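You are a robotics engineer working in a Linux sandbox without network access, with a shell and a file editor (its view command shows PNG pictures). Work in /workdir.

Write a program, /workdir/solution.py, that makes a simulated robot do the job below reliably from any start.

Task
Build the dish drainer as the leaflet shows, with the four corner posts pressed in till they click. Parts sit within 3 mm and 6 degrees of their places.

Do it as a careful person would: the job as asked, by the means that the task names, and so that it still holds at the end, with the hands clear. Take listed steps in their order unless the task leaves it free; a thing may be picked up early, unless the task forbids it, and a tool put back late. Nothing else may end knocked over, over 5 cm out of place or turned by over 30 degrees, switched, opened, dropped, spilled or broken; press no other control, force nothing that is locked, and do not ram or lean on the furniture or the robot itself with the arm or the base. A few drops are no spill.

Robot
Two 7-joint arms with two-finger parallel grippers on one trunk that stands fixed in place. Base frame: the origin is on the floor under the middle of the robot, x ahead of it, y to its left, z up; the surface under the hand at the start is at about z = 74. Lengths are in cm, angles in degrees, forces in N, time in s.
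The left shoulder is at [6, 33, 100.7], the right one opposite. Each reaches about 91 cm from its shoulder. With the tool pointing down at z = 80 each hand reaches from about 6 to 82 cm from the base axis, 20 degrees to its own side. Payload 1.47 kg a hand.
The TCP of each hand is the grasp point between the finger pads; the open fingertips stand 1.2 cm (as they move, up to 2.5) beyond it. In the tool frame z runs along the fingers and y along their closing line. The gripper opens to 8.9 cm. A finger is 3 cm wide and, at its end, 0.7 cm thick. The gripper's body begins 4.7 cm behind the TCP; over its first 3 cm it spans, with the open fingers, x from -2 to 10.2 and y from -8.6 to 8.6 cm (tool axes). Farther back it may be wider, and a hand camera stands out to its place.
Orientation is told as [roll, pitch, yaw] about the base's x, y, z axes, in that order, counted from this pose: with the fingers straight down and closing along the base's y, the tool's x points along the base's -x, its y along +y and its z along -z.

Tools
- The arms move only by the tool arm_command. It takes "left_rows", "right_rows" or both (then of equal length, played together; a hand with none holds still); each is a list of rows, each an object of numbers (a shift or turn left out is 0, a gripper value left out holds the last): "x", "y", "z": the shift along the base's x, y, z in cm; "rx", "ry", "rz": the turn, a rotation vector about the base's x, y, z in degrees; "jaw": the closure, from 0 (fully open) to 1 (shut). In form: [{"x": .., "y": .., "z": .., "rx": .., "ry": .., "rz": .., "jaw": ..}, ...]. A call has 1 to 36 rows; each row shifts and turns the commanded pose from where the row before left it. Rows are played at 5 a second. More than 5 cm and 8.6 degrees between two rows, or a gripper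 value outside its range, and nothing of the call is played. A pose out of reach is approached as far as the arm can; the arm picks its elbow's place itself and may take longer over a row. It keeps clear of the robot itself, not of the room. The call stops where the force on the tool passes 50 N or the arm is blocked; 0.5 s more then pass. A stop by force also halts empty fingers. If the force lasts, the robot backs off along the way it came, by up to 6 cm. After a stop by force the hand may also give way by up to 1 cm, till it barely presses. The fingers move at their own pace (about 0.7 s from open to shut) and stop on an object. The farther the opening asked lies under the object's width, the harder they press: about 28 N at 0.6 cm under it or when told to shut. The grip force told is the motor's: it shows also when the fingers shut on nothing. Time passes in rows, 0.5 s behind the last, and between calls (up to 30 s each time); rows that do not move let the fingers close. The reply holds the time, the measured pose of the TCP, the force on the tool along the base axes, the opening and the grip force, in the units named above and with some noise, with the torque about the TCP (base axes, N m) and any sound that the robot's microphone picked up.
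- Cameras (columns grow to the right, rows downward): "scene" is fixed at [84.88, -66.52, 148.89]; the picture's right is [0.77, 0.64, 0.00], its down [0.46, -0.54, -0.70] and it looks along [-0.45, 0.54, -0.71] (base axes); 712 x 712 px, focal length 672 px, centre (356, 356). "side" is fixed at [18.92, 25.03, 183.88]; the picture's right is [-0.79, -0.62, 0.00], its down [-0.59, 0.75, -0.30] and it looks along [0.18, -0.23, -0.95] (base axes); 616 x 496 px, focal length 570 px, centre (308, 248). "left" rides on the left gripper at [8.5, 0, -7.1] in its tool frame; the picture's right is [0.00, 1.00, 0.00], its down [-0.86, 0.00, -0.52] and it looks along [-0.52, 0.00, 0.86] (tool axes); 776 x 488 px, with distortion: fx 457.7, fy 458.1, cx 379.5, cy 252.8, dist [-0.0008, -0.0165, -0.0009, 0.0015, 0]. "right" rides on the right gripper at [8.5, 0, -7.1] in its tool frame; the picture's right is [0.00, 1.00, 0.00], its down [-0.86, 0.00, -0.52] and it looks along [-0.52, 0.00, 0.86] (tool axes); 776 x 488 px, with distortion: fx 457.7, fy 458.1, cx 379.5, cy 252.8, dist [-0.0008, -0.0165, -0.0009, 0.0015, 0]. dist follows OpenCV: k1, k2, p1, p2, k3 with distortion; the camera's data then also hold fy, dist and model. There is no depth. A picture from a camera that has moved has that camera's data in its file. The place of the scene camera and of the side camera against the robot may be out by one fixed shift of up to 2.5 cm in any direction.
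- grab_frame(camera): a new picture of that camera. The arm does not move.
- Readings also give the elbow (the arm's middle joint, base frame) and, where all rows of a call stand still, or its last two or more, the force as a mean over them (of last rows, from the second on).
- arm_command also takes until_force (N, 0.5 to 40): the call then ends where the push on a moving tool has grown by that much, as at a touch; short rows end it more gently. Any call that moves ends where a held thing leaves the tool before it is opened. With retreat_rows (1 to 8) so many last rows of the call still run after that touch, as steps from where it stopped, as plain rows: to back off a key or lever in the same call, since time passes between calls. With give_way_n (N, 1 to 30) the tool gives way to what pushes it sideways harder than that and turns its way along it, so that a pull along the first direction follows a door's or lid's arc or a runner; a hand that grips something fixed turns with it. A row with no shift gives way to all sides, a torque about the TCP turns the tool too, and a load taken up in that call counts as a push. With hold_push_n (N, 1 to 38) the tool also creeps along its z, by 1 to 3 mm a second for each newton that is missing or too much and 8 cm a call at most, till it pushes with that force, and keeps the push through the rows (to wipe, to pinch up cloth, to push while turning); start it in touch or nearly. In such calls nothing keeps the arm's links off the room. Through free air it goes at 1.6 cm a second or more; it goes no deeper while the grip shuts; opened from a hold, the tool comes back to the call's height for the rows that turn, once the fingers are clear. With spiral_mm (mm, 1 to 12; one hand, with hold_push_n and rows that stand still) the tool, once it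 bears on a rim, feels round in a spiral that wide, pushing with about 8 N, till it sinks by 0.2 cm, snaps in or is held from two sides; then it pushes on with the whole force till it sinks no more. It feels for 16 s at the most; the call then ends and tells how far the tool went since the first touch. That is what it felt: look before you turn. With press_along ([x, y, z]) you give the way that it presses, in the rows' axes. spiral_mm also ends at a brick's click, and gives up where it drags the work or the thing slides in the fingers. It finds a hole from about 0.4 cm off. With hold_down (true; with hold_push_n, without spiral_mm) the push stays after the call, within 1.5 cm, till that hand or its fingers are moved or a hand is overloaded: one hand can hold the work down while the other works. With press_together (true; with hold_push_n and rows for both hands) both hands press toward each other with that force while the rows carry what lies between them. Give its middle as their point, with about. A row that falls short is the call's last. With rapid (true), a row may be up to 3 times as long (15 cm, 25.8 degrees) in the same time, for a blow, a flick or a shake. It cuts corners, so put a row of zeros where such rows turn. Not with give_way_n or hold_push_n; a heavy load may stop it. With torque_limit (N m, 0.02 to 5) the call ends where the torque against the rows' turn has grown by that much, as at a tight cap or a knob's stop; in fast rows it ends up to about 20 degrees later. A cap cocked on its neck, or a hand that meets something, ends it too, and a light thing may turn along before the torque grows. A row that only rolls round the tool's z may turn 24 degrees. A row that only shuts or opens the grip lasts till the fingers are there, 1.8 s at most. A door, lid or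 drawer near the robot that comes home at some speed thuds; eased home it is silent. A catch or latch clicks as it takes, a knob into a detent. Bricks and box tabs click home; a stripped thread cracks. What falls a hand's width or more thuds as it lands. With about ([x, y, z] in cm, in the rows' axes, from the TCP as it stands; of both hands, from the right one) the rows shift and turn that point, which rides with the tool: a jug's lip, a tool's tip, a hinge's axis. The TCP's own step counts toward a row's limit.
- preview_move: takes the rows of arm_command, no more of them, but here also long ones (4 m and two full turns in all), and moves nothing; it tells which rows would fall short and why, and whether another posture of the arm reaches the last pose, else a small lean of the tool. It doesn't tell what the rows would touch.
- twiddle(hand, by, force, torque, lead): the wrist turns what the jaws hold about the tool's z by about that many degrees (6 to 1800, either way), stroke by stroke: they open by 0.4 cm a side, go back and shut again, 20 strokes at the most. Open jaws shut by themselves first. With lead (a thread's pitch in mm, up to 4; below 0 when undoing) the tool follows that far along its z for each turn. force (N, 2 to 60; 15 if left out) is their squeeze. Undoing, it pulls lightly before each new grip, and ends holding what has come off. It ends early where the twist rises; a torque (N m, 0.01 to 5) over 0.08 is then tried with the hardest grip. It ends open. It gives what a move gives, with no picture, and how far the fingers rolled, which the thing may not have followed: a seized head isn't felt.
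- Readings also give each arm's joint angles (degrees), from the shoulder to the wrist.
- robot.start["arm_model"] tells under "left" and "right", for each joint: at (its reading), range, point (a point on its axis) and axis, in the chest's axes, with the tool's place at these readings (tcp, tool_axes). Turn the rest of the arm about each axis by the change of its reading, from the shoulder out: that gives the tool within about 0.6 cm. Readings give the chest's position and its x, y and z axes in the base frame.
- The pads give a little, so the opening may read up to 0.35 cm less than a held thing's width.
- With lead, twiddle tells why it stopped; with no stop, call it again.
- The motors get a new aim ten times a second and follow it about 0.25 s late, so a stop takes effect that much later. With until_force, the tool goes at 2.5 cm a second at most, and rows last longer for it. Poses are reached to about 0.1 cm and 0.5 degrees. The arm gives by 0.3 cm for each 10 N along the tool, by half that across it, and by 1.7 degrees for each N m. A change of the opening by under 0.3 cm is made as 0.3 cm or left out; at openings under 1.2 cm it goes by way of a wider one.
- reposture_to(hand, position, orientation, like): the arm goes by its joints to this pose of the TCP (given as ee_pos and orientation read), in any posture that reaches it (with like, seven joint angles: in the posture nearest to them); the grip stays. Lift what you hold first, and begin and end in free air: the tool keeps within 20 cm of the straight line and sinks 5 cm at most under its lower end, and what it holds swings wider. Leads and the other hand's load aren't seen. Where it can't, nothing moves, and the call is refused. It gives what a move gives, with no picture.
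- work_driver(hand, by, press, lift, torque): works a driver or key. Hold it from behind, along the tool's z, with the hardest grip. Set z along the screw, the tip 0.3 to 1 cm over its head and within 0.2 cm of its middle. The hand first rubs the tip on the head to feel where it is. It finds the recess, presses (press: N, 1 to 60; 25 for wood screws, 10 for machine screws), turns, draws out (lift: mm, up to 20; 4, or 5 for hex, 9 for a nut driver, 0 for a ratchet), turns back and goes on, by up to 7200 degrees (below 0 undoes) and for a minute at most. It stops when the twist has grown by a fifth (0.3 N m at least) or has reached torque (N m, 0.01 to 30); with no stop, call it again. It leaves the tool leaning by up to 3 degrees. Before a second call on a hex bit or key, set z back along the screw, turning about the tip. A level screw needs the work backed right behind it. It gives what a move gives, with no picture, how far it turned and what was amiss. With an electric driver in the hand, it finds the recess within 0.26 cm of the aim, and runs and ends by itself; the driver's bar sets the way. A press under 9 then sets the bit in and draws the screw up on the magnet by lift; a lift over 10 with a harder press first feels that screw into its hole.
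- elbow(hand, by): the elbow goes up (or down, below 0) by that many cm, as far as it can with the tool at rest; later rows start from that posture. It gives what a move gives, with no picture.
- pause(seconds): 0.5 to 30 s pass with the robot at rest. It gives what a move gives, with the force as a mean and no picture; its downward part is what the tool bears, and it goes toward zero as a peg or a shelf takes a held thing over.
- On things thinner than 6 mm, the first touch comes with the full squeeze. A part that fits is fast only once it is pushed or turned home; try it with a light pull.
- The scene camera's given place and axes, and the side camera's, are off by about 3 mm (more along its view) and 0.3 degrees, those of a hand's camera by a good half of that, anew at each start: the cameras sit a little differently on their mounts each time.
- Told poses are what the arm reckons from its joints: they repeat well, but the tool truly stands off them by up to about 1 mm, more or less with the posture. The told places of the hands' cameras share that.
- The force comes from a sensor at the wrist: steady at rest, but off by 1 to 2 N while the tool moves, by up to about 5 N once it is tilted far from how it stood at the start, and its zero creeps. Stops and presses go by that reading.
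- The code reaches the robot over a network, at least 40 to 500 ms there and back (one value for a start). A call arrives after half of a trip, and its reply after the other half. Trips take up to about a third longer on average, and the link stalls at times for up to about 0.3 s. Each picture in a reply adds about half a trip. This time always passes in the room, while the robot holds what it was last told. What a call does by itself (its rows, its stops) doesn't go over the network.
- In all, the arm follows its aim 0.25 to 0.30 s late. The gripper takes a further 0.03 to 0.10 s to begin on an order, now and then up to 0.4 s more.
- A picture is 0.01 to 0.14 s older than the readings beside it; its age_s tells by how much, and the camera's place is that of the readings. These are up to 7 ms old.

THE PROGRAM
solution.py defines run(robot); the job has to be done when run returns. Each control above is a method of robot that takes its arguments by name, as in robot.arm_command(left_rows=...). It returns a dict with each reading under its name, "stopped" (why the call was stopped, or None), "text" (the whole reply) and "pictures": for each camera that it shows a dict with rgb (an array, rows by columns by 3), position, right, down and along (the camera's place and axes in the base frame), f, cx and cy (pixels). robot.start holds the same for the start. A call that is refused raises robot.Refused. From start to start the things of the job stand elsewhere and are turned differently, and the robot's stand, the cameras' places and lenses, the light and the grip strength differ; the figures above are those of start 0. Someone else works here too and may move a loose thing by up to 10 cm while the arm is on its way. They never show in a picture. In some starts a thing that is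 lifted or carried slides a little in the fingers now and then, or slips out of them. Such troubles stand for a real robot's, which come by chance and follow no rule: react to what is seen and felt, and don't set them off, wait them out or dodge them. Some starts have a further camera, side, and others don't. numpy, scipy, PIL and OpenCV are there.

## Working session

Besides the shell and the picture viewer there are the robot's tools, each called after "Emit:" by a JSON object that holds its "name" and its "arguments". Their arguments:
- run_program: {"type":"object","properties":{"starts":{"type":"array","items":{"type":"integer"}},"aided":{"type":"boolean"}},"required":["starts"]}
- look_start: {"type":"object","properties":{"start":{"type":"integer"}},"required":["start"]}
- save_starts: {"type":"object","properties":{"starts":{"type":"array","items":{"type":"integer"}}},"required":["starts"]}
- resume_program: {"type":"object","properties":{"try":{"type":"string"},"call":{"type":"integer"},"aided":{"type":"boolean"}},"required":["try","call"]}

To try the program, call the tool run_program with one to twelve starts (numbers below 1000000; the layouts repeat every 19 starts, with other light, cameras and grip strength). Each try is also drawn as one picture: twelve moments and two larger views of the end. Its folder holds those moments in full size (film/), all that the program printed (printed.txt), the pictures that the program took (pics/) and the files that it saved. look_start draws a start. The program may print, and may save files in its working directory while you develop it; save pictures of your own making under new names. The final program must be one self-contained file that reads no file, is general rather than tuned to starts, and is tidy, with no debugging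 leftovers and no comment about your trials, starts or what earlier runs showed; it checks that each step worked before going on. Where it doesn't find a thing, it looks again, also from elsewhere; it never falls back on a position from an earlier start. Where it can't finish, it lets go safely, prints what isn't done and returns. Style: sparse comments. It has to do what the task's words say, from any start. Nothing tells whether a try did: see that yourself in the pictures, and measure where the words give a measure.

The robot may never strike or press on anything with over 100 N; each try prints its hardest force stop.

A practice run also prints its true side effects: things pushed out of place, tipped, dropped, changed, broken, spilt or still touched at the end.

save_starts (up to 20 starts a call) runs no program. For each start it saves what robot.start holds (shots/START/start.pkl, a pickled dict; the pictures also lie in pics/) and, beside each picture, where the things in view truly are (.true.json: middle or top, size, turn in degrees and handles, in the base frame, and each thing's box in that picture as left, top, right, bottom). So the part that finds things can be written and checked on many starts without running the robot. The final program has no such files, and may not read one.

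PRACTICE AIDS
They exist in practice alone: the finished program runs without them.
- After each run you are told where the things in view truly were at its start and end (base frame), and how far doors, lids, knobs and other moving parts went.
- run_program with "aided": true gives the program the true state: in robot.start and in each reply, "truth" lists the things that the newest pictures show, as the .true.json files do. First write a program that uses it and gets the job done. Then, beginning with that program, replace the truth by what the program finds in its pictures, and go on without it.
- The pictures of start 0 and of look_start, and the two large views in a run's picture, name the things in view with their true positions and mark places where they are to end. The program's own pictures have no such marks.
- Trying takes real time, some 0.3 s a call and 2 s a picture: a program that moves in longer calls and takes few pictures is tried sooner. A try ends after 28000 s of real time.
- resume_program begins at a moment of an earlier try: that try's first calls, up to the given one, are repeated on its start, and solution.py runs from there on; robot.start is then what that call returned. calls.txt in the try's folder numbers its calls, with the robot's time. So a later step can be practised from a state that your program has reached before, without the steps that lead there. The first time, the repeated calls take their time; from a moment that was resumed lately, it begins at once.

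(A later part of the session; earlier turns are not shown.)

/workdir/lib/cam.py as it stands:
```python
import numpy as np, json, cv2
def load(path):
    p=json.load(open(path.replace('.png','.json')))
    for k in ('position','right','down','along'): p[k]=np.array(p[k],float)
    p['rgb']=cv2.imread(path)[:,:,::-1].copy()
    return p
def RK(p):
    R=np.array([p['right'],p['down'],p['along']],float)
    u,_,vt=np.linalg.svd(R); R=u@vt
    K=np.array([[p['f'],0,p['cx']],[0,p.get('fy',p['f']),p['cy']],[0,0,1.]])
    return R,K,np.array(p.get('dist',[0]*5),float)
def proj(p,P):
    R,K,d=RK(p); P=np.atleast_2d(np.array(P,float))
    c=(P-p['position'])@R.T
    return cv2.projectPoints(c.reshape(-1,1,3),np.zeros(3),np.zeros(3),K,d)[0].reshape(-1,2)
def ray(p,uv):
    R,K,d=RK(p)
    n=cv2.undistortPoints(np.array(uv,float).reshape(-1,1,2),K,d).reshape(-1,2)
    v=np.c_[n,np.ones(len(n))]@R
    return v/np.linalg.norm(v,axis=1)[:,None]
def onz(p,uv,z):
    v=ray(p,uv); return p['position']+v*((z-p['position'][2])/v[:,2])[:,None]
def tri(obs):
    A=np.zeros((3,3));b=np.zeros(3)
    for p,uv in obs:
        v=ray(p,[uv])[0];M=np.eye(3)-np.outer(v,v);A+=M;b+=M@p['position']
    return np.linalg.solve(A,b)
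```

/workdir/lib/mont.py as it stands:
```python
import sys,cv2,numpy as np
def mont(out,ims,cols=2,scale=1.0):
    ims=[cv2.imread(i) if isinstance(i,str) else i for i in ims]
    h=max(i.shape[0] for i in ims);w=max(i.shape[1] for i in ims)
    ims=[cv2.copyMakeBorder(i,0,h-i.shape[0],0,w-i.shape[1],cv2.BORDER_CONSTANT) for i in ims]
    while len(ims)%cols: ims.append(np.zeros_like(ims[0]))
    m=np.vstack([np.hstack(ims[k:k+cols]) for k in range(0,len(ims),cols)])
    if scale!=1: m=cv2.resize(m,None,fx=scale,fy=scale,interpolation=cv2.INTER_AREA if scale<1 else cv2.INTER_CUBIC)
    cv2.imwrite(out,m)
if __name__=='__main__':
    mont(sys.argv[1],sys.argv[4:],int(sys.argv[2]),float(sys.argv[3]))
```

```bash
cd /workdir
cat > lib/base.py <<'E'
import numpy as np, cv2, pickle
from scipy.spatial.transform import Rotation as Rot
R0 = np.diag([-1., 1., -1.])
def ori(yaw=0., pitch=0., roll=0.):
    return Rot.from_euler('xyz', [roll, pitch, yaw], degrees=True).as_matrix() @ R0
class Arm:
    def __init__(s, robot, side):
        s.robot, s.side = robot, side
        s.take(robot.start); s.cp = s.p.copy(); s.ca = np.array(robot.start[side+'_orientation'][::-1],float)
    def take(s, r):
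        s.r = r
        s.p = np.array(r[s.side + '_ee_pos'], float)
        s.R = Rot.from_euler('xyz', r[s.side + '_orientation'], degrees=True).as_matrix() @ R0
        s.f = np.array(r[s.side + '_contact_force']); s.w = r[s.side + '_grip_width']
    def rows(s, p, a=None, step=4.5):
        a = s.ca if a is None else np.r_[a,0,0][:3].astype(float)
        d = np.array(p, float) - s.cp
        n = int(max(1, np.ceil(np.linalg.norm(d) / step), np.ceil(np.linalg.norm(a-s.ca) / 8)))
        out=[]
        for i in range(n):
            rv=Rot.from_matrix(ori(*(s.ca+(a-s.ca)*(i+1)/n))@ori(*(s.ca+(a-s.ca)*i/n)).T).as_rotvec(degrees=True)
            out.append(dict(zip(('x', 'y', 'z', 'rx', 'ry', 'rz'), map(float, np.r_[d/n, rv]))))
        s.cp, s.ca = np.array(p, float), a
        return out
    def cmd(s, rows, **k):
        for i in range(0, len(rows), 36):
            r = s.robot.arm_command(**{s.side + '_rows': rows[i:i + 36]}, **k); s.take(r)
        return r
    def go(s, p, a=None, step=4.5, **k):
        r = s.cmd(s.rows(p, a, step), **k)
        print(s.side, 'go', np.round(p, 2), s.ca,'->', s.p, r[s.side + '_orientation'], s.f, r['stopped'], r[s.side+'_joint angles'])
        if np.linalg.norm(s.p-s.cp)>0.6 or r['stopped']:
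            print('SHORT',r['text'][-300:]); s.cp=s.p.copy()
        return r
    def jaw(s, w):
        r=s.cmd([{'jaw': float(np.clip(1 - w / 8.9, 0, 1))}]); print('jaw',w,s.w,r[s.side+'_grip_force'],s.f); return r
    def cam(s,c,yaw,pitch=0):
        s.go(np.array(c)-ori(yaw,pitch)@np.array([8.5,0,-7.1]),(yaw,pitch))
    def see(s,t,d,yaw,pitch=0):
        s.cam(np.array(t)-d*ori(yaw,pitch)@np.array([-.517,0,.856]),yaw,pitch)
LOG=[]
def snap(A,tag,*arms):
    p = A.robot.grab_frame(camera=A.side)['pictures'][A.side]
    LOG.append(dict(tag=tag,side=A.side,pic=p,arms={a.side:(a.p,a.R,a.w) for a in (A,)+arms}))
def dump(): pickle.dump(LOG,open('log.pkl','wb'))
E
cat lib/base.py > solution.py; cat >> solution.py <<'E'
def run(robot):
    L,R=Arm(robot,'left'),Arm(robot,'right')
    B=np.array([44.8,-9.2,75.])
    try:
        L.go([40,35,105],(60,))
        for yaw in (0,-90,-180,-270):
            R.see(B,27,yaw); snap(R,'base')
            for o in ((0,-7,0),(0,7,0)):
                R.see(B+o,20,yaw); snap(R,'base')
        R.go([42,-35,100],(-270,))
        for yaw in (-270,-180,-90,-20):
            R.see([43,-40,77],30,yaw); snap(R,'rb')
            R.see([38,-36,77],24,yaw); snap(R,'rb')
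        R.see([41,-58,80],20,-40); snap(R,'holder')
        R.see([41,-58,80],20,-78,20); snap(R,'holder')
        R.see([41,-58,80],20,-168,20); snap(R,'holder')
        R.go([40,-45,105],(-90,))
        for yaw in (60,150,240):
            L.see(B,27,yaw); snap(L,'base')
        for yaw in (270,180,90):
            L.see([48,22,78],28,yaw); snap(L,'lb')
        L.see([48.8,37.6,75],22,90); snap(L,'run')
        L.see([24.5,28.2,75],22,180); snap(L,'run')
        L.see([48.8,37.6,75],22,270); snap(L,'run')
        # gripper outline
        L.see([45,-15,103],30,270,-50)
        for yaw in (-90,-180):
            R.go([45,-15,97],(yaw,))
            for w in (8.9,6,3,1.4,0):
                R.jaw(w); snap(L,'grip',R)
        R.go([45,-30,97],(-90,))
        L.see([45,-15,94],20,270,-50)
        def show(tag,p,yaw,w,yaws):
            R.jaw(w); R.go([p[0],p[1],97],(yaw,)); R.go([p[0],p[1],p[2]+4]); snap(R,'pre '+tag); R.go(p,step=1.5); R.jaw(0); snap(R,'grasp '+tag)
            R.go([p[0],p[1],p[2]+3],step=1);R.go([p[0],p[1],97]); snap(R,'held '+tag)
            for y in yaws:
                R.go([45,-15,97],(y,)); snap(L,tag,R)
            R.go([p[0],p[1],97],(yaw,)); R.go([p[0],p[1],p[2]+3]); R.go(p,step=.5,until_force=8); R.jaw(w); R.go([p[0],p[1],97])
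        show('post',[47,-29.5,82.3],-90,3.5,(-90,-180))
        show('peg',[47,-34.7,82.0],-90,3.5,(-90,-180))
        show('div',[36.1,-41.3,85.7],-90,3,(-90,-180))
        R.go([45,-30,97],(-90,)); L.go([45,10,102],(180,))
        L.jaw(2.5); p=[48.0,11.3,84.6]
        L.go([48,11.3,89],(175,)); snap(L,'pre hoop'); L.go(p,step=1.5); L.jaw(0); snap(L,'grasp hoop'); L.go([48,11.3,88],step=1); L.go([48,11.3,98]); snap(L,'held hoop')
        R.see([48,11.3,93],22,-270,-50); snap(R,'hoop',L)
        L.go([48,11.3,98],(90,)); snap(R,'hoop',L); L.go([48,11.3,98],(175,))
        L.go([48,11.3,88]); L.go(p,step=.5,until_force=8); L.jaw(2.5); L.go([48,11.3,98])
    finally:
        dump()
E
```

```text
(no output)
```

Emit:
{"name": "run_program", "arguments": {"starts": [16]}}

```text
start 16: the program ran to its end; ended at 215 s after 169 calls; force stops 0; side effects: none; picture: runs/003_start16/film.png
truly, at the start (base frame, cm): drainer base middle [44.8, -9.2, 75.2], turned -89.0 degrees; hoop runner middle [48.8, 37.6, 75.0], turned 1.0 degrees; hoop runner middle [24.5, 28.2, 75.0], turned 84.0 degrees; plate hoop middle [49.6, 31.8, 79.4], turned -95.0 degrees; plate hoop middle [49.3, 27.7, 79.4], turned -95.0 degrees; plate hoop middle [49.0, 23.6, 79.4], turned -95.0 degrees; plate hoop middle [48.6, 19.5, 79.4], turned -95.0 degrees; plate hoop middle [48.3, 15.4, 79.4], turned -95.0 degrees; plate hoop middle [48.0, 11.3, 79.4], turned -95.0 degrees; side rail middle [43.5, -52.4, 75.7], turned 0.0 degrees; side rail middle [43.5, -47.6, 75.7], turned 0.0 degrees; cup peg middle [33.0, -34.7, 78.6], turned -90.0 degrees; cup peg middle [40.0, -34.7, 78.6], turned -90.0 degrees; cup peg middle [47.0, -34.7, 78.6], turned -90.0 degrees;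 cup peg middle [54.0, -34.7, 78.6], turned -90.0 degrees; cutlery holder middle [41.2, -58.1, 78.2], turned 102.0 degrees
truly, at the end (base frame, cm): drainer base middle [44.8, -9.2, 75.2], turned -89.0 degrees; hoop runner middle [48.8, 37.6, 75.0], turned 1.0 degrees; hoop runner middle [24.5, 28.2, 75.0], turned 84.0 degrees; plate hoop middle [49.6, 31.8, 79.4], turned -95.0 degrees; plate hoop middle [49.3, 27.7, 79.4], turned -95.0 degrees; plate hoop middle [49.0, 23.6, 79.4], turned -95.0 degrees; plate hoop middle [48.6, 19.5, 79.4], turned -95.0 degrees; plate hoop middle [48.3, 15.4, 79.4], turned -95.0 degrees; plate hoop middle [48.0, 11.3, 79.4], turned -95.0 degrees; side rail middle [43.5, -52.4, 75.7], turned 0.0 degrees; side rail middle [43.5, -47.6, 75.7], turned 0.0 degrees; cup peg middle [33.0, -34.7, 78.6], turned -90.0 degrees; cup peg middle [40.0, -34.7, 78.6], turned -90.0 degrees; cup peg middle [47.0, -34.7, 78.6], turned -89.0 degrees; cup peg middle [54.0, -34.7, 78.6], turned -90.0 degrees; cutlery holder middle [41.2, -58.1, 78.2], turned 102.0 degrees
 45 -30  97] [-90.   0.   0.] -> [ 44.96 -29.99  96.99] [-0.1, -0.2, 175.2] [ 0.4 -0.4  0.2] None [-65.1, -33.2, 59.5, 130.4, 30.1, 70.9, -16.2]
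left go [ 45  10 102] [180.   0.   0.] -> [ 44.83  10.06 101.85] [0.0, -0.3, 180.0] [ 0.   0.3 -0.4] None [15.2, -5.1, 14.7, 113.9, 1.6, 71.3, 29.3]
jaw 2.5 2.44 0.0 [-0.2  0.1  0.3]
left go [48.  11.3 89. ] [175.   0.   0.] -> [47.88 11.36 88.84] [-0.1, -0.3, 175.0] [-0.1 -0.5  0. ] None [14.1, 6.2, 13.5, 123.4, -1.8, 51.0, 23.6]
left go [48.  11.3 84.6] [175.   0.   0.] -> [47.84 11.33 84.49] [-0.1, -0.3, 175.0] [ 0.  -0.2  0. ] None [14.4, 10.5, 13.2, 126.1, -3.4, 44.0, 24.8]
jaw 0 0.59 25.6 [ 0.1 -0.2  0.2]
left go [48.  11.3 88. ] [175.   0.   0.] -> [47.84 11.3  87.84] [-0.1, -0.3, 175.0] [-0.4  0.2 -0.4] None [14.2, 7.0, 13.5, 124.1, -2.1, 49.3, 23.9]
left go [48.  11.3 98. ] [175.   0.   0.] -> [47.82 11.3  97.79] [-0.1, -0.3, 175.0] [ 0.5  0.  -0.3] None [13.9, 0.2, 13.5, 114.9, 0.0, 65.3, 22.4]
right go [48.    0.47 98.34] [-270.  -50.    0.] -> [47.88  0.46 98.4 ] [50.0, 3.5, -3.2] [0.1 0.1 0.2] None [-78.1, -51.5, 79.7, 123.5, 98.6, 96.7, 161.3]
left go [48.  11.3 98. ] [90.  0.  0.] -> [48.47 11.69 97.86] [1.7, -0.5, 93.1] [16.3 -0.7 -2.2] None [13.5, 2.0, 13.1, 112.3, 0.0, 67.4, -60.2]
SHORT width: 3.04
right_grip_force: 1.2
right_joint angles: [-76.4, -51.9, 79.0, 124.5, 99.1, 96.2, 159.8]
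right_elbow: [5.68, -9.99, 119.62]
left joints allow a turn about the tool's z of: [110.0, -230.0]
chest position: [0.0, -0.02, 100.71]
chest axes: [[1.0, 0.0, 0.0], [0.0, 1.0, 0.0], [0.0, 0.0, 1.0]]
left go [48.  11.3 98. ] [175.   0.   0.] -> [47.42 10.87 98.01] [0.0, -0.2, 174.8] [0.2 0.2 0. ] None [14.1, -0.3, 13.9, 115.1, 0.2, 65.4, 22.8]
SHORT _width: 3.0
right_grip_force: 0.1
right_joint angles: [-78.3, -51.5, 79.8, 123.2, 98.2, 96.7, 161.5]
right_elbow: [6.5, -10.11, 119.71]
left joints allow a turn about the tool's z of: [190.0, -150.0]
chest position: [0.0, -0.02, 100.71]
chest axes: [[1.0, 0.0, 0.0], [0.0, 1.0, 0.0], [0.0, 0.0, 1.0]]
left go [48.  11.3 88. ] [175.   0.   0.] -> [48.01 11.26 87.99] [0.0, -0.2, 174.8] [-0.1 -0.1  0.6] None [14.1, 7.2, 13.6, 123.7, -2.0, 49.5, 23.6]
left go [48.  11.3 84.6] [175.   0.   0.] -> [47.97 11.31 84.51] [0.0, -0.3, 174.7] [-0.2 -0.4  0.1] None [14.3, 10.7, 13.3, 125.8, -3.3, 44.1, 24.5]
jaw 2.5 2.48 0.0 [0.2 0.1 0.3]
left go [48.  11.3 98. ] [175.   0.   0.] -> [47.93 11.3  97.84] [0.1, -0.1, 174.8] [ 0.3  0.2 -0.3] None [13.7, 0.2, 13.6, 114.9, 0.1, 65.1, 22.1]
```

```bash
cd /workdir; grep -E "go|jaw|SHORT" runs/003_start16/printed.txt | cut -c1-175 | sed -n 1,75p | grep -E -B1 "SHORT|jaw" | head -50; ls runs/003_start16; python3 - <<'E'
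import pickle
L=pickle.load(open('runs/003_start16/log.pkl','rb'))
print([(i,l['tag'],l['side'][0]) for i,l in enumerate(L)])
E
```

```text
right go [44.8  -3.74 91.01] [-90.   0.   0.] -> [42.99 -2.31 85.32] [-0.2, -0.2, -4.7] [ 0.  -0.1  0.1] None [-73.7, -98.9, 71.3, 116.9, 89.5, 110.5, 175.5]
SHORT ut of reach, approached as far as the arm can: row 1 (row 1: joint 7 at its end (1 is at the shoulder); short by 0.2 cm and 3.0 degrees)
--
right go [44.8  -0.36 85.02] [-90.   0.   0.] -> [44.79 -2.12 85.09] [-0.3, -0.1, -4.7] [-0.1  0.1  0. ] None [-76.8, -97.8, 72.1, 113.6, 89.9, 109.4, 175.5]
SHORT each, approached as far as the arm can: row 4 (row 4: joint 7 at its end (1 is at the shoulder); short by 1.8 cm and 0.0 degrees)
right go [50.26 -9.2  91.01] [-180.    0.    0.] -> [44.8  -2.13 85.09] [-0.1, 0.0, -4.7] [ 0.1  0.1 -0.1] None [-76.8, -97.7, 72.1, 113.6, 90.0, 109.4, 175.5]
SHORT ut of reach, approached as far as the arm can: row 1 (row 1: joint 7 at its end (1 is at the shoulder); short by 0.9 cm and 7.0 degrees)
--
right go [ 44.8  -14.66  91.01] [-270.    0.    0.] -> [46.59 -2.27 84.98] [-0.1, 0.0, -4.7] [0.  0.  0.2] None [-79.1, -94.5, 74.2, 110.7, 88.6, 106.3, 175.2]
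SHORT ut of reach, approached as far as the arm can: row 1 (row 1: joint 7 at its end (1 is at the shoulder); short by 1.1 cm and 7.0 degrees)
--
right go [ 45 -15  97] [-90.   0.   0.] -> [ 44.9  -14.94  96.99] [0.2, 0.1, 175.2] [-0.1 -0.4 -0.3] None [-65.1, -45.0, 72.2, 121.7, 43.1, 79.0, -4.7]
jaw 8.9 8.88 0.1 [ 0.1 -0.1 -0.4]
jaw 6 6.01 0.0 [-0.1 -0.1 -0.5]
jaw 3 3.0 0.0 [ 0.  -0.2 -0.4]
jaw 1.4 1.39 0.1 [ 0.1 -0.1 -0.5]
jaw 0 0.0 21.5 [ 0.  -0.1 -0.5]
right go [ 45 -15  97] [-180.    0.    0.] -> [ 44.88 -15.01  97.01] [-0.3, 0.1, 85.2] [-0.1 -0.3 -0.1] None [-73.0, -62.9, 69.0, 120.2, 56.3, 92.4, 75.7]
jaw 8.9 8.88 0.0 [ 0.  -0.3 -0.4]
jaw 6 5.97 0.0 [ 0.1 -0.4 -0.2]
jaw 3 2.97 0.1 [-0.2 -0.4 -0.2]
jaw 1.4 1.35 0.1 [ 0.  -0.3 -0.3]
jaw 0 0.0 21.1 [ 0.1 -0.4 -0.3]
--
left go [45.   -6.14 99.03] [270. -50.   0.] -> [44.88 -6.08 98.89] [0.1, -50.1, -90.1] [0.5 0.1 0. ] None [16.8, 1.0, 17.4, 125.0, 67.0, 43.4, 76.6]
jaw 3.5 3.46 0.1 [ 0.  -0.1 -0.2]
--
right go [ 47.  -29.5  82.3] [-90.   0.   0.] -> [ 46.9  -29.51  82.3 ] [-0.1, -0.1, 175.2] [ 0.1 -0.4 -0.1] None [-91.2, -32.3, 95.2, 137.2, 44.7, 49.3, -23.1]
jaw 0 1.39 26.1 [ 0.  -0.2 -0.2]
--
right go [ 47.  -29.5  82.3] [-90.   0.   0.] -> [ 46.95 -29.5   82.37] [-0.1, 0.0, 175.0] [ 0.  -0.5 -0.6] None [-91.2, -31.5, 95.4, 137.2, 43.9, 48.8, -22.2]
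jaw 3.5 3.46 0.0 [-0.3  0.2  0. ]
right go [ 47.  -29.5  97. ] [-90.   0.   0.] -> [ 46.9  -29.5   97.11] [0.0, 0.2, 175.0] [ 0.2 -0.3 -0.2] None [-73.5, -35.4, 66.4, 126.4, 33.9, 72.5, -18.0]
jaw 3.5 3.46 0.1 [ 0.1 -0.1 -0.5]
--
right go [ 47.  -34.7  82. ] [-90.   0.   0.] -> [ 46.91 -34.75  82.02] [0.0, -0.1, 175.1] [ 0.1  0.  -0.2] None [-100.0, -25.2, 98.0, 138.4, 37.1, 44.4, -24.8]
jaw 0 1.29 26.4 [ 0.1 -0.2 -0.4]
calls.txt
film
film.png
log.pkl
pics
printed.txt
solution.py
[(0, 'base', 'r'), (1, 'base', 'r'), (2, 'base', 'r'), (3, 'base', 'r'), (4, 'base', 'r'), (5, 'base', 'r'), (6, 'base', 'r'), (7, 'base', 'r'), (8, 'base', 'r'), (9, 'base', 'r'), (10, 'base', 'r'), (11, 'base', 'r'), (12, 'rb', 'r'), (13, 'rb', 'r'), (14, 'rb', 'r'), (15, 'rb', 'r'), (16, 'rb', 'r'), (17, 'rb', 'r'), (18, 'rb', 'r'), (19, 'rb', 'r'), (20, 'holder', 'r'), (21, 'holder', 'r'), (22, 'holder', 'r'), (23, 'base', 'l'), (24, 'base', 'l'), (25, 'base', 'l'), (26, 'lb', 'l'), (27, 'lb', 'l'), (28, 'lb', 'l'), (29, 'run', 'l'), (30, 'run', 'l'), (31, 'run', 'l'), (32, 'grip', 'l'), (33, 'grip', 'l'), (34, 'grip', 'l'), (35, 'grip', 'l'), (36, 'grip', 'l'), (37, 'grip', 'l'), (38, 'grip', 'l'), (39, 'grip', 'l'), (40, 'grip', 'l'), (41, 'grip', 'l'), (42, 'pre post', 'r'), (43, 'grasp post', 'r'), (44, 'held post', 'r'), (45, 'post', 'l'), (46, 'post', 'l'), (47, 'pre peg', 'r'), (48, 'grasp peg', 'r'), (49, 'held peg', 'r'), (50, 'peg', 'l'), (51, 'peg', 'l'), (52, 'pre div', 'r'), (53, 'grasp div', 'r'), (54, 'held div', 'r'), (55, 'div', 'l'), (56, 'div', 'l'), (57, 'pre hoop', 'l'), (58, 'grasp hoop', 'l'), (59, 'held hoop', 'l'), (60, 'hoop', 'r'), (61, 'hoop', 'r')]
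```

```bash
cd /workdir; python3 - <<'E'
import pickle,sys,cv2,numpy as np
sys.path.insert(0,'lib')
from mont import *
L=pickle.load(open('runs/003_start16/log.pkl','rb'))
g=lambda i:L[i]['pic']['rgb'][::-1,::-1,::-1].copy()
mont('v/a.png',[g(i)[:,130:650] for i in (32,34,36,37,39,41,45,46,50,55,56,60)],4,0.9)
E
```

```text
(no output)
```

View /workdir/v/a.png

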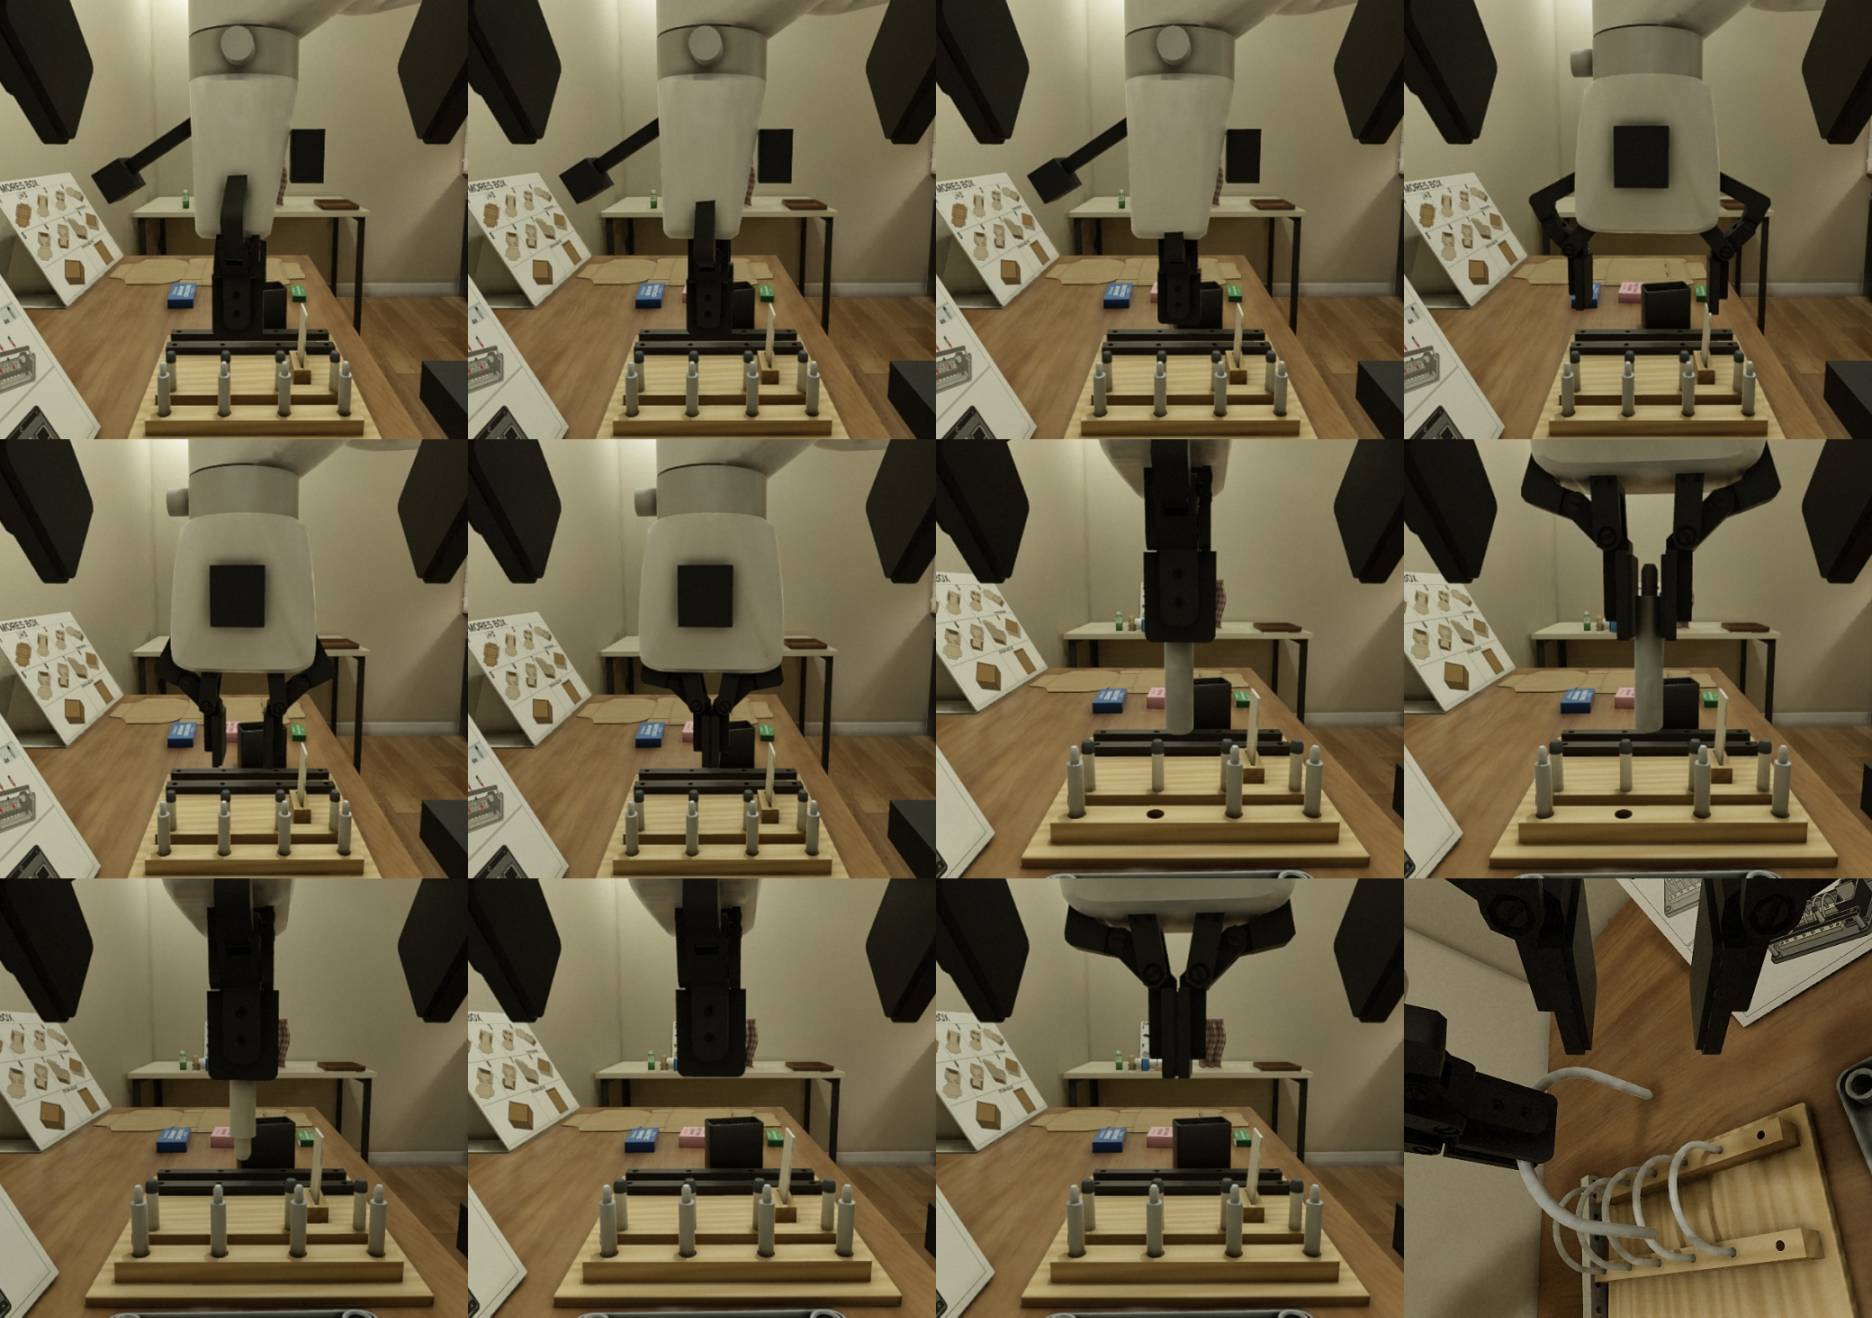

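```bash
cd /workdir; cat >> lib/cam.py <<'E'
def ortho(p,o,a,b,ra,rb,res=0.04,grid=1.0,gamma=1.0):
    A=np.arange(ra[0],ra[1],res);B=np.arange(rb[0],rb[1],res)
    P=np.array(o)+A[None,:,None]*np.array(a)+B[:,None,None]*np.array(b)
    R,K,d=RK(p); c=(P-p['position'])@R.T
    x=c[...,0]/c[...,2];y=c[...,1]/c[...,2];r2=x*x+y*y;k=1+d[0]*r2+d[1]*r2*r2+d[4]*r2**3
    u=K[0,0]*(x*k+2*d[2]*x*y+d[3]*(r2+2*x*x))+K[0,2];v=K[1,1]*(y*k+d[2]*(r2+2*y*y)+2*d[3]*x*y)+K[1,2]
    im=cv2.remap(np.ascontiguousarray(p['rgb'][:,:,::-1]),u.astype(np.float32),v.astype(np.float32),cv2.INTER_CUBIC)
    im=(255*(im/255.)**gamma).astype(np.uint8)
    if grid:
        for x in np.arange(np.ceil(ra[0]/grid)*grid,ra[1],grid):
            for y in np.arange(np.ceil(rb[0]/grid)*grid,rb[1],grid):
                q=(int(round((x-ra[0])/res)),int(round((y-rb[0])/res)))
                cv2.circle(im,q,2 if (abs(x%5)<1e-6 and abs(y%5)<1e-6) else 1,(0,0,255) if abs(x)<1e-6 or abs(y)<1e-6 else (0,255,0),-1)
    return im
E
python3 - <<'E'
import pickle,sys,cv2,numpy as np
sys.path.insert(0,'lib')
from mont import *; from cam import *
L=pickle.load(open('runs/003_start16/log.pkl','rb'))
def O(i,ax,ra,rb,res):
    p,R,w=L[i]['arms']['right']; return ortho(L[i]['pic'],p,R[:,ax],R[:,2],ra,rb,res,gamma=.6)
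a=np.hstack([O(34,0,(-7,11),(-16,4),.05),O(37,1,(-9,9),(-16,4),.05),O(38,1,(-9,9),(-16,4),.05),O(39,1,(-7,7),(-16,4),.05)])
b=np.hstack([O(45,0,(-3,3),(-6,8),.03),O(46,1,(-7,7),(-6,8),.03),O(50,0,(-3,3),(-6,8),.03),O(51,1,(-3,3),(-6,8),.03),O(56,1,(-4,4),(-6,8),.03)])
mont('v/a.png',[a,b],1)
g=lambda i:L[i]['pic']['rgb'][:,:,::-1].copy()
mont('v/b.png',[g(i)[:,190:570] for i in (42,44,49,57,59)]+[g(i)[:,190:570] for i in (29,30,31,20,22)],5,0.9)
E
```

```text
(no output)
```

View /workdir/v/a.png

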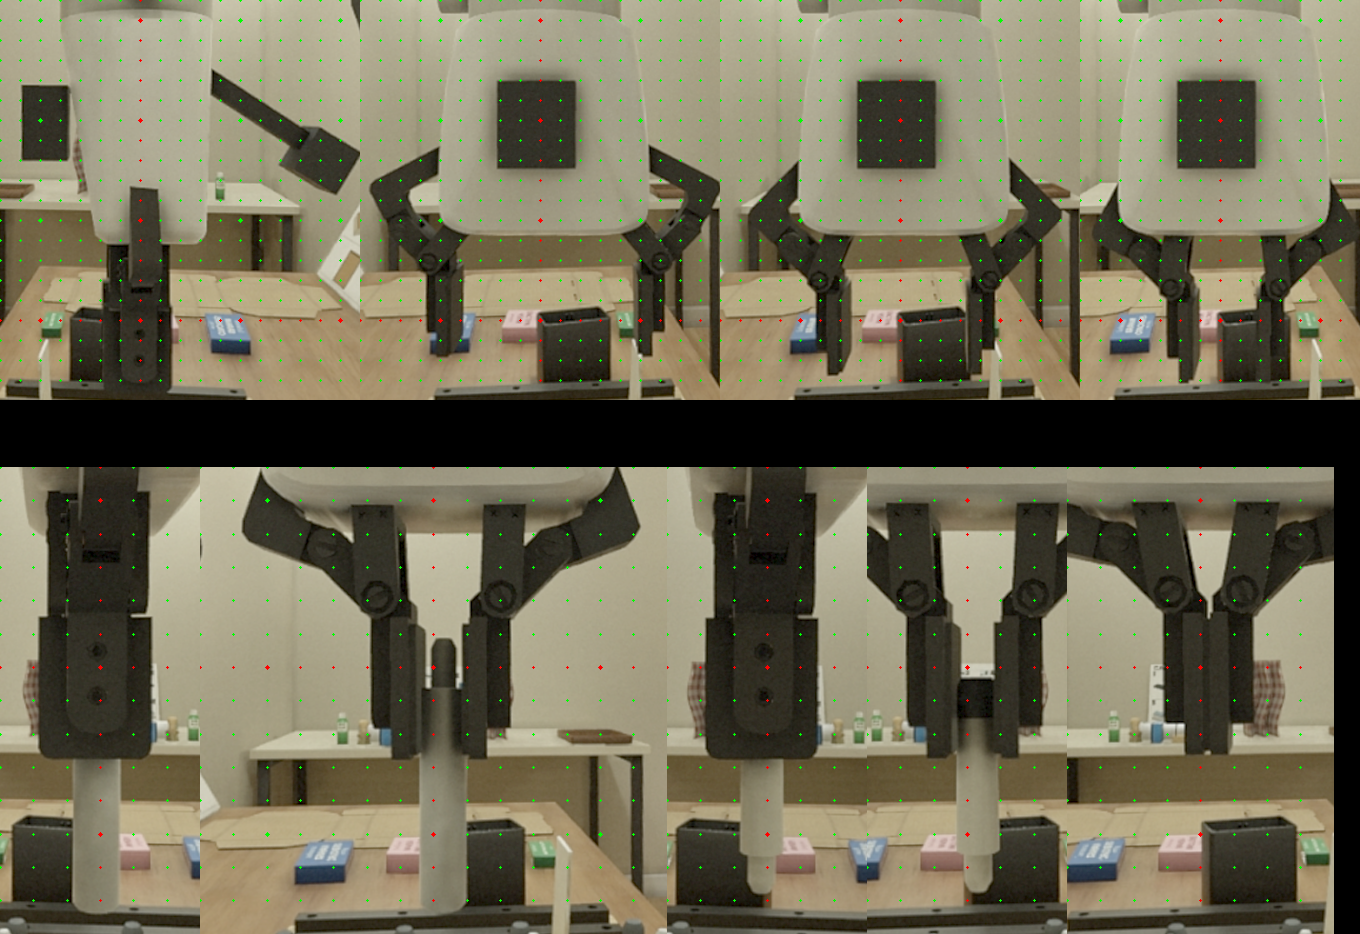

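View /workdir/v/b.png

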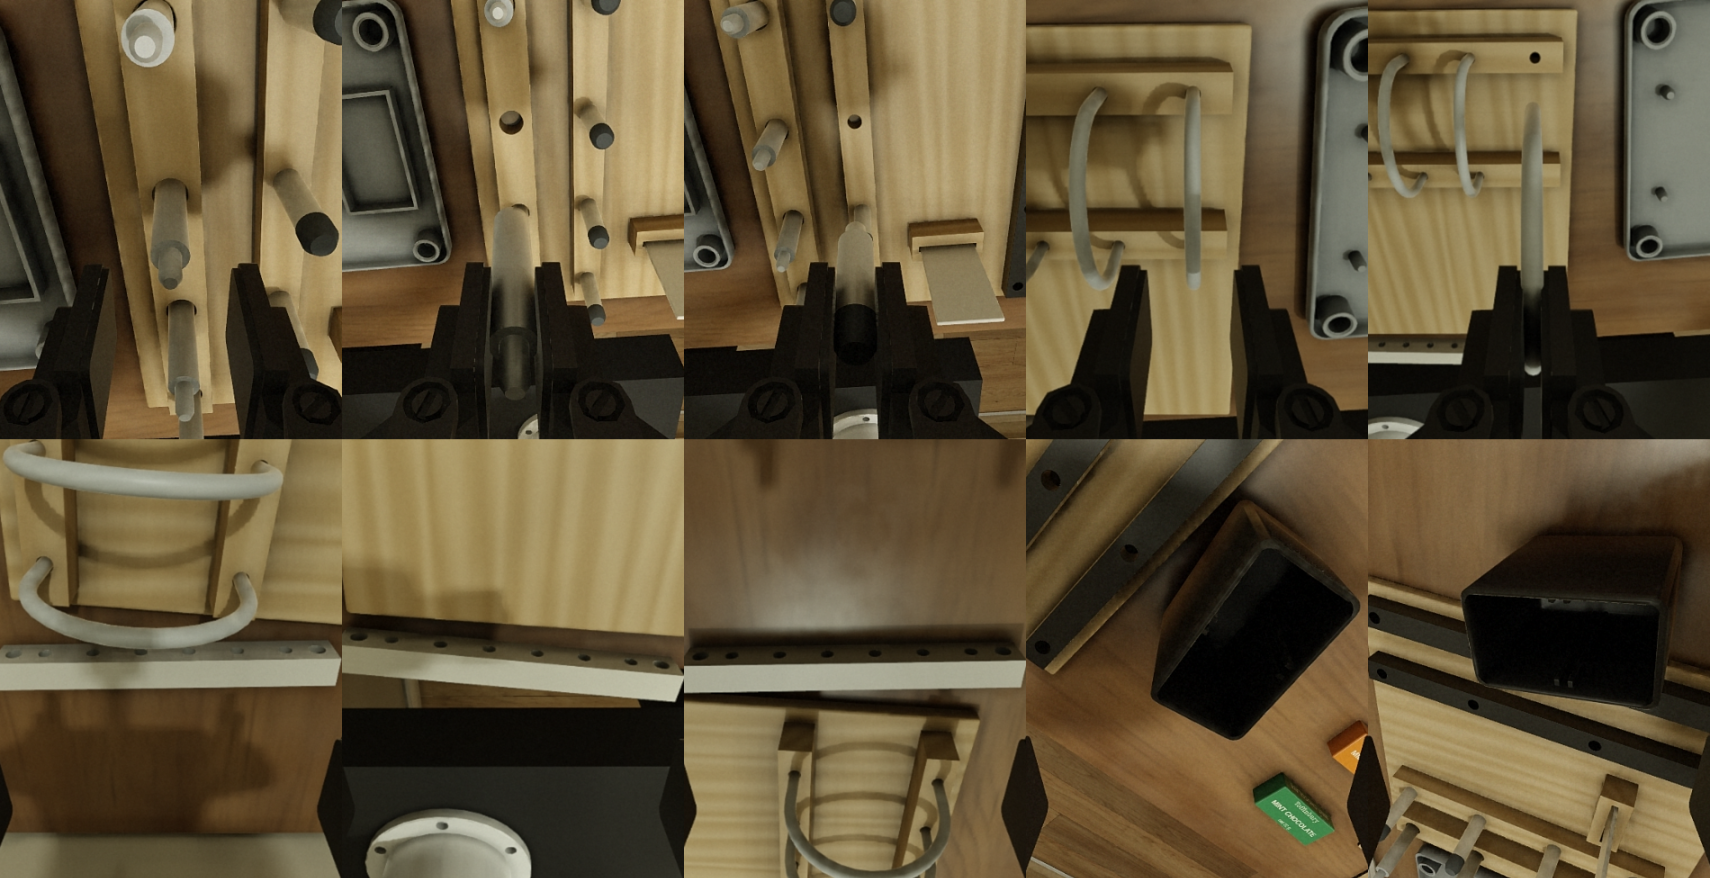

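```bash
cd /workdir
python3 - <<'E'
import pickle,numpy as np
np.set_printoptions(precision=3,suppress=True,linewidth=160)
from scipy.spatial.transform import Rotation as Rot
for i in range(0,19,3):
    s=pickle.load(open(f'shots/{i}/start.pkl','rb'))
    for a in ('left','right'):
        p=s['pictures'][a]; R=Rot.from_euler('xyz',s[a+'_orientation'],degrees=True).as_matrix()@np.diag([-1,1,-1.])
        print(i,a,R.T@(p['position']-s[a+'_ee_pos']),R.T@p['along'],p['f'],p['cx'],p['cy'],p['dist'],s[a+'_joint angles'][6])
L=pickle.load(open('runs/003_start16/log.pkl','rb'))
for l in L[0:30:4]:
    p=l['pic'];t,R,w=l['arms'][l['side']]
    print(l['side'],R.T@(p['position']-t),R.T@p['along'],R.T@p['right'],p['age_s'])
E
```

```text
0 left [ 8.5   0.07 -7.05] [-0.517 -0.001  0.856] 457.7 379.5 252.8 [-0.001 -0.017 -0.001  0.002  0.   ] -142.6
0 right [ 8.55  -0.007 -6.97 ] [-0.517 -0.001  0.856] 457.7 379.5 252.8 [-0.001 -0.017 -0.001  0.002  0.   ] -139.5
3 left [ 8.478 -0.032 -7.045] [-0.517 -0.     0.856] 457.7 379.5 252.8 [-0.001 -0.017 -0.001  0.002  0.   ] -142.5
3 right [ 8.508  0.043 -6.945] [-0.517 -0.001  0.856] 457.7 379.5 252.8 [-0.001 -0.017 -0.001  0.002  0.   ] -137.9
6 left [ 8.52  -0.038 -7.08 ] [-0.517  0.001  0.856] 457.7 379.5 252.8 [-0.001 -0.017 -0.001  0.002  0.   ] -141.6
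6 right [ 8.51   0.015 -7.01 ] [-0.517  0.001  0.856] 457.7 379.5 252.8 [-0.001 -0.017 -0.001  0.002  0.   ] -140.6
9 left [ 8.57 -0.02 -7.09] [-0.517  0.     0.856] 457.7 379.5 252.8 [-0.001 -0.017 -0.001  0.002  0.   ] -150.6
9 right [ 8.47  0.01 -6.98] [-0.517  0.     0.856] 457.7 379.5 252.8 [-0.001 -0.017 -0.001  0.002  0.   ] -139.0
12 left [ 8.485 -0.025 -7.06 ] [-0.516 -0.003  0.857] 457.7 379.5 252.8 [-0.001 -0.017 -0.001  0.002  0.   ] -144.8
12 right [ 8.53   0.015 -6.97 ] [-0.517 -0.003  0.856] 457.7 379.5 252.8 [-0.001 -0.017 -0.001  0.002  0.   ] -140.9
15 left [ 8.5    0.032 -7.06 ] [-0.517 -0.002  0.856] 457.7 379.5 252.8 [-0.001 -0.017 -0.001  0.002  0.   ] -135.6
15 right [ 8.52   0.005 -6.97 ] [-0.517 -0.001  0.856] 457.7 379.5 252.8 [-0.001 -0.017 -0.001  0.002  0.   ] -150.3
18 left [ 8.528  0.02  -7.055] [-0.515 -0.     0.857] 457.7 379.5 252.8 [-0.001 -0.017 -0.001  0.002  0.   ] -156.0
18 right [ 8.51 -0.03 -7.01] [-0.515 -0.001  0.857] 457.7 379.5 252.8 [-0.001 -0.017 -0.001  0.002  0.   ] -149.8
right [ 8.5    0.008 -7.03 ] [-0.516 -0.     0.857] [0.001 1.    0.001] 0.045
right [ 8.498  0.006 -6.99 ] [-0.517 -0.003  0.856] [0.001 1.    0.004] 0.019
right [ 8.496 -0.063 -6.99 ] [-0.517  0.002  0.856] [ 0.001  1.    -0.001] 0.039
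right [ 8.568  0.015 -6.97 ] [-0.516 -0.003  0.856] [-0.001  1.     0.003] 0.024
right [ 8.499 -0.065 -7.03 ] [-0.518  0.004  0.855] [ 0.004  1.    -0.003] 0.023
right [ 8.526 -0.    -7.005] [-0.519  0.     0.855] [ 0.001  1.    -0.   ] 0.028
left [ 8.502  0.02  -7.06 ] [-0.518  0.002  0.856] [ 0.001  1.    -0.002] 0.029
left [ 8.501  0.015 -7.03 ] [-0.515  0.002  0.857] [ 0.002  1.    -0.001] 0.03
```

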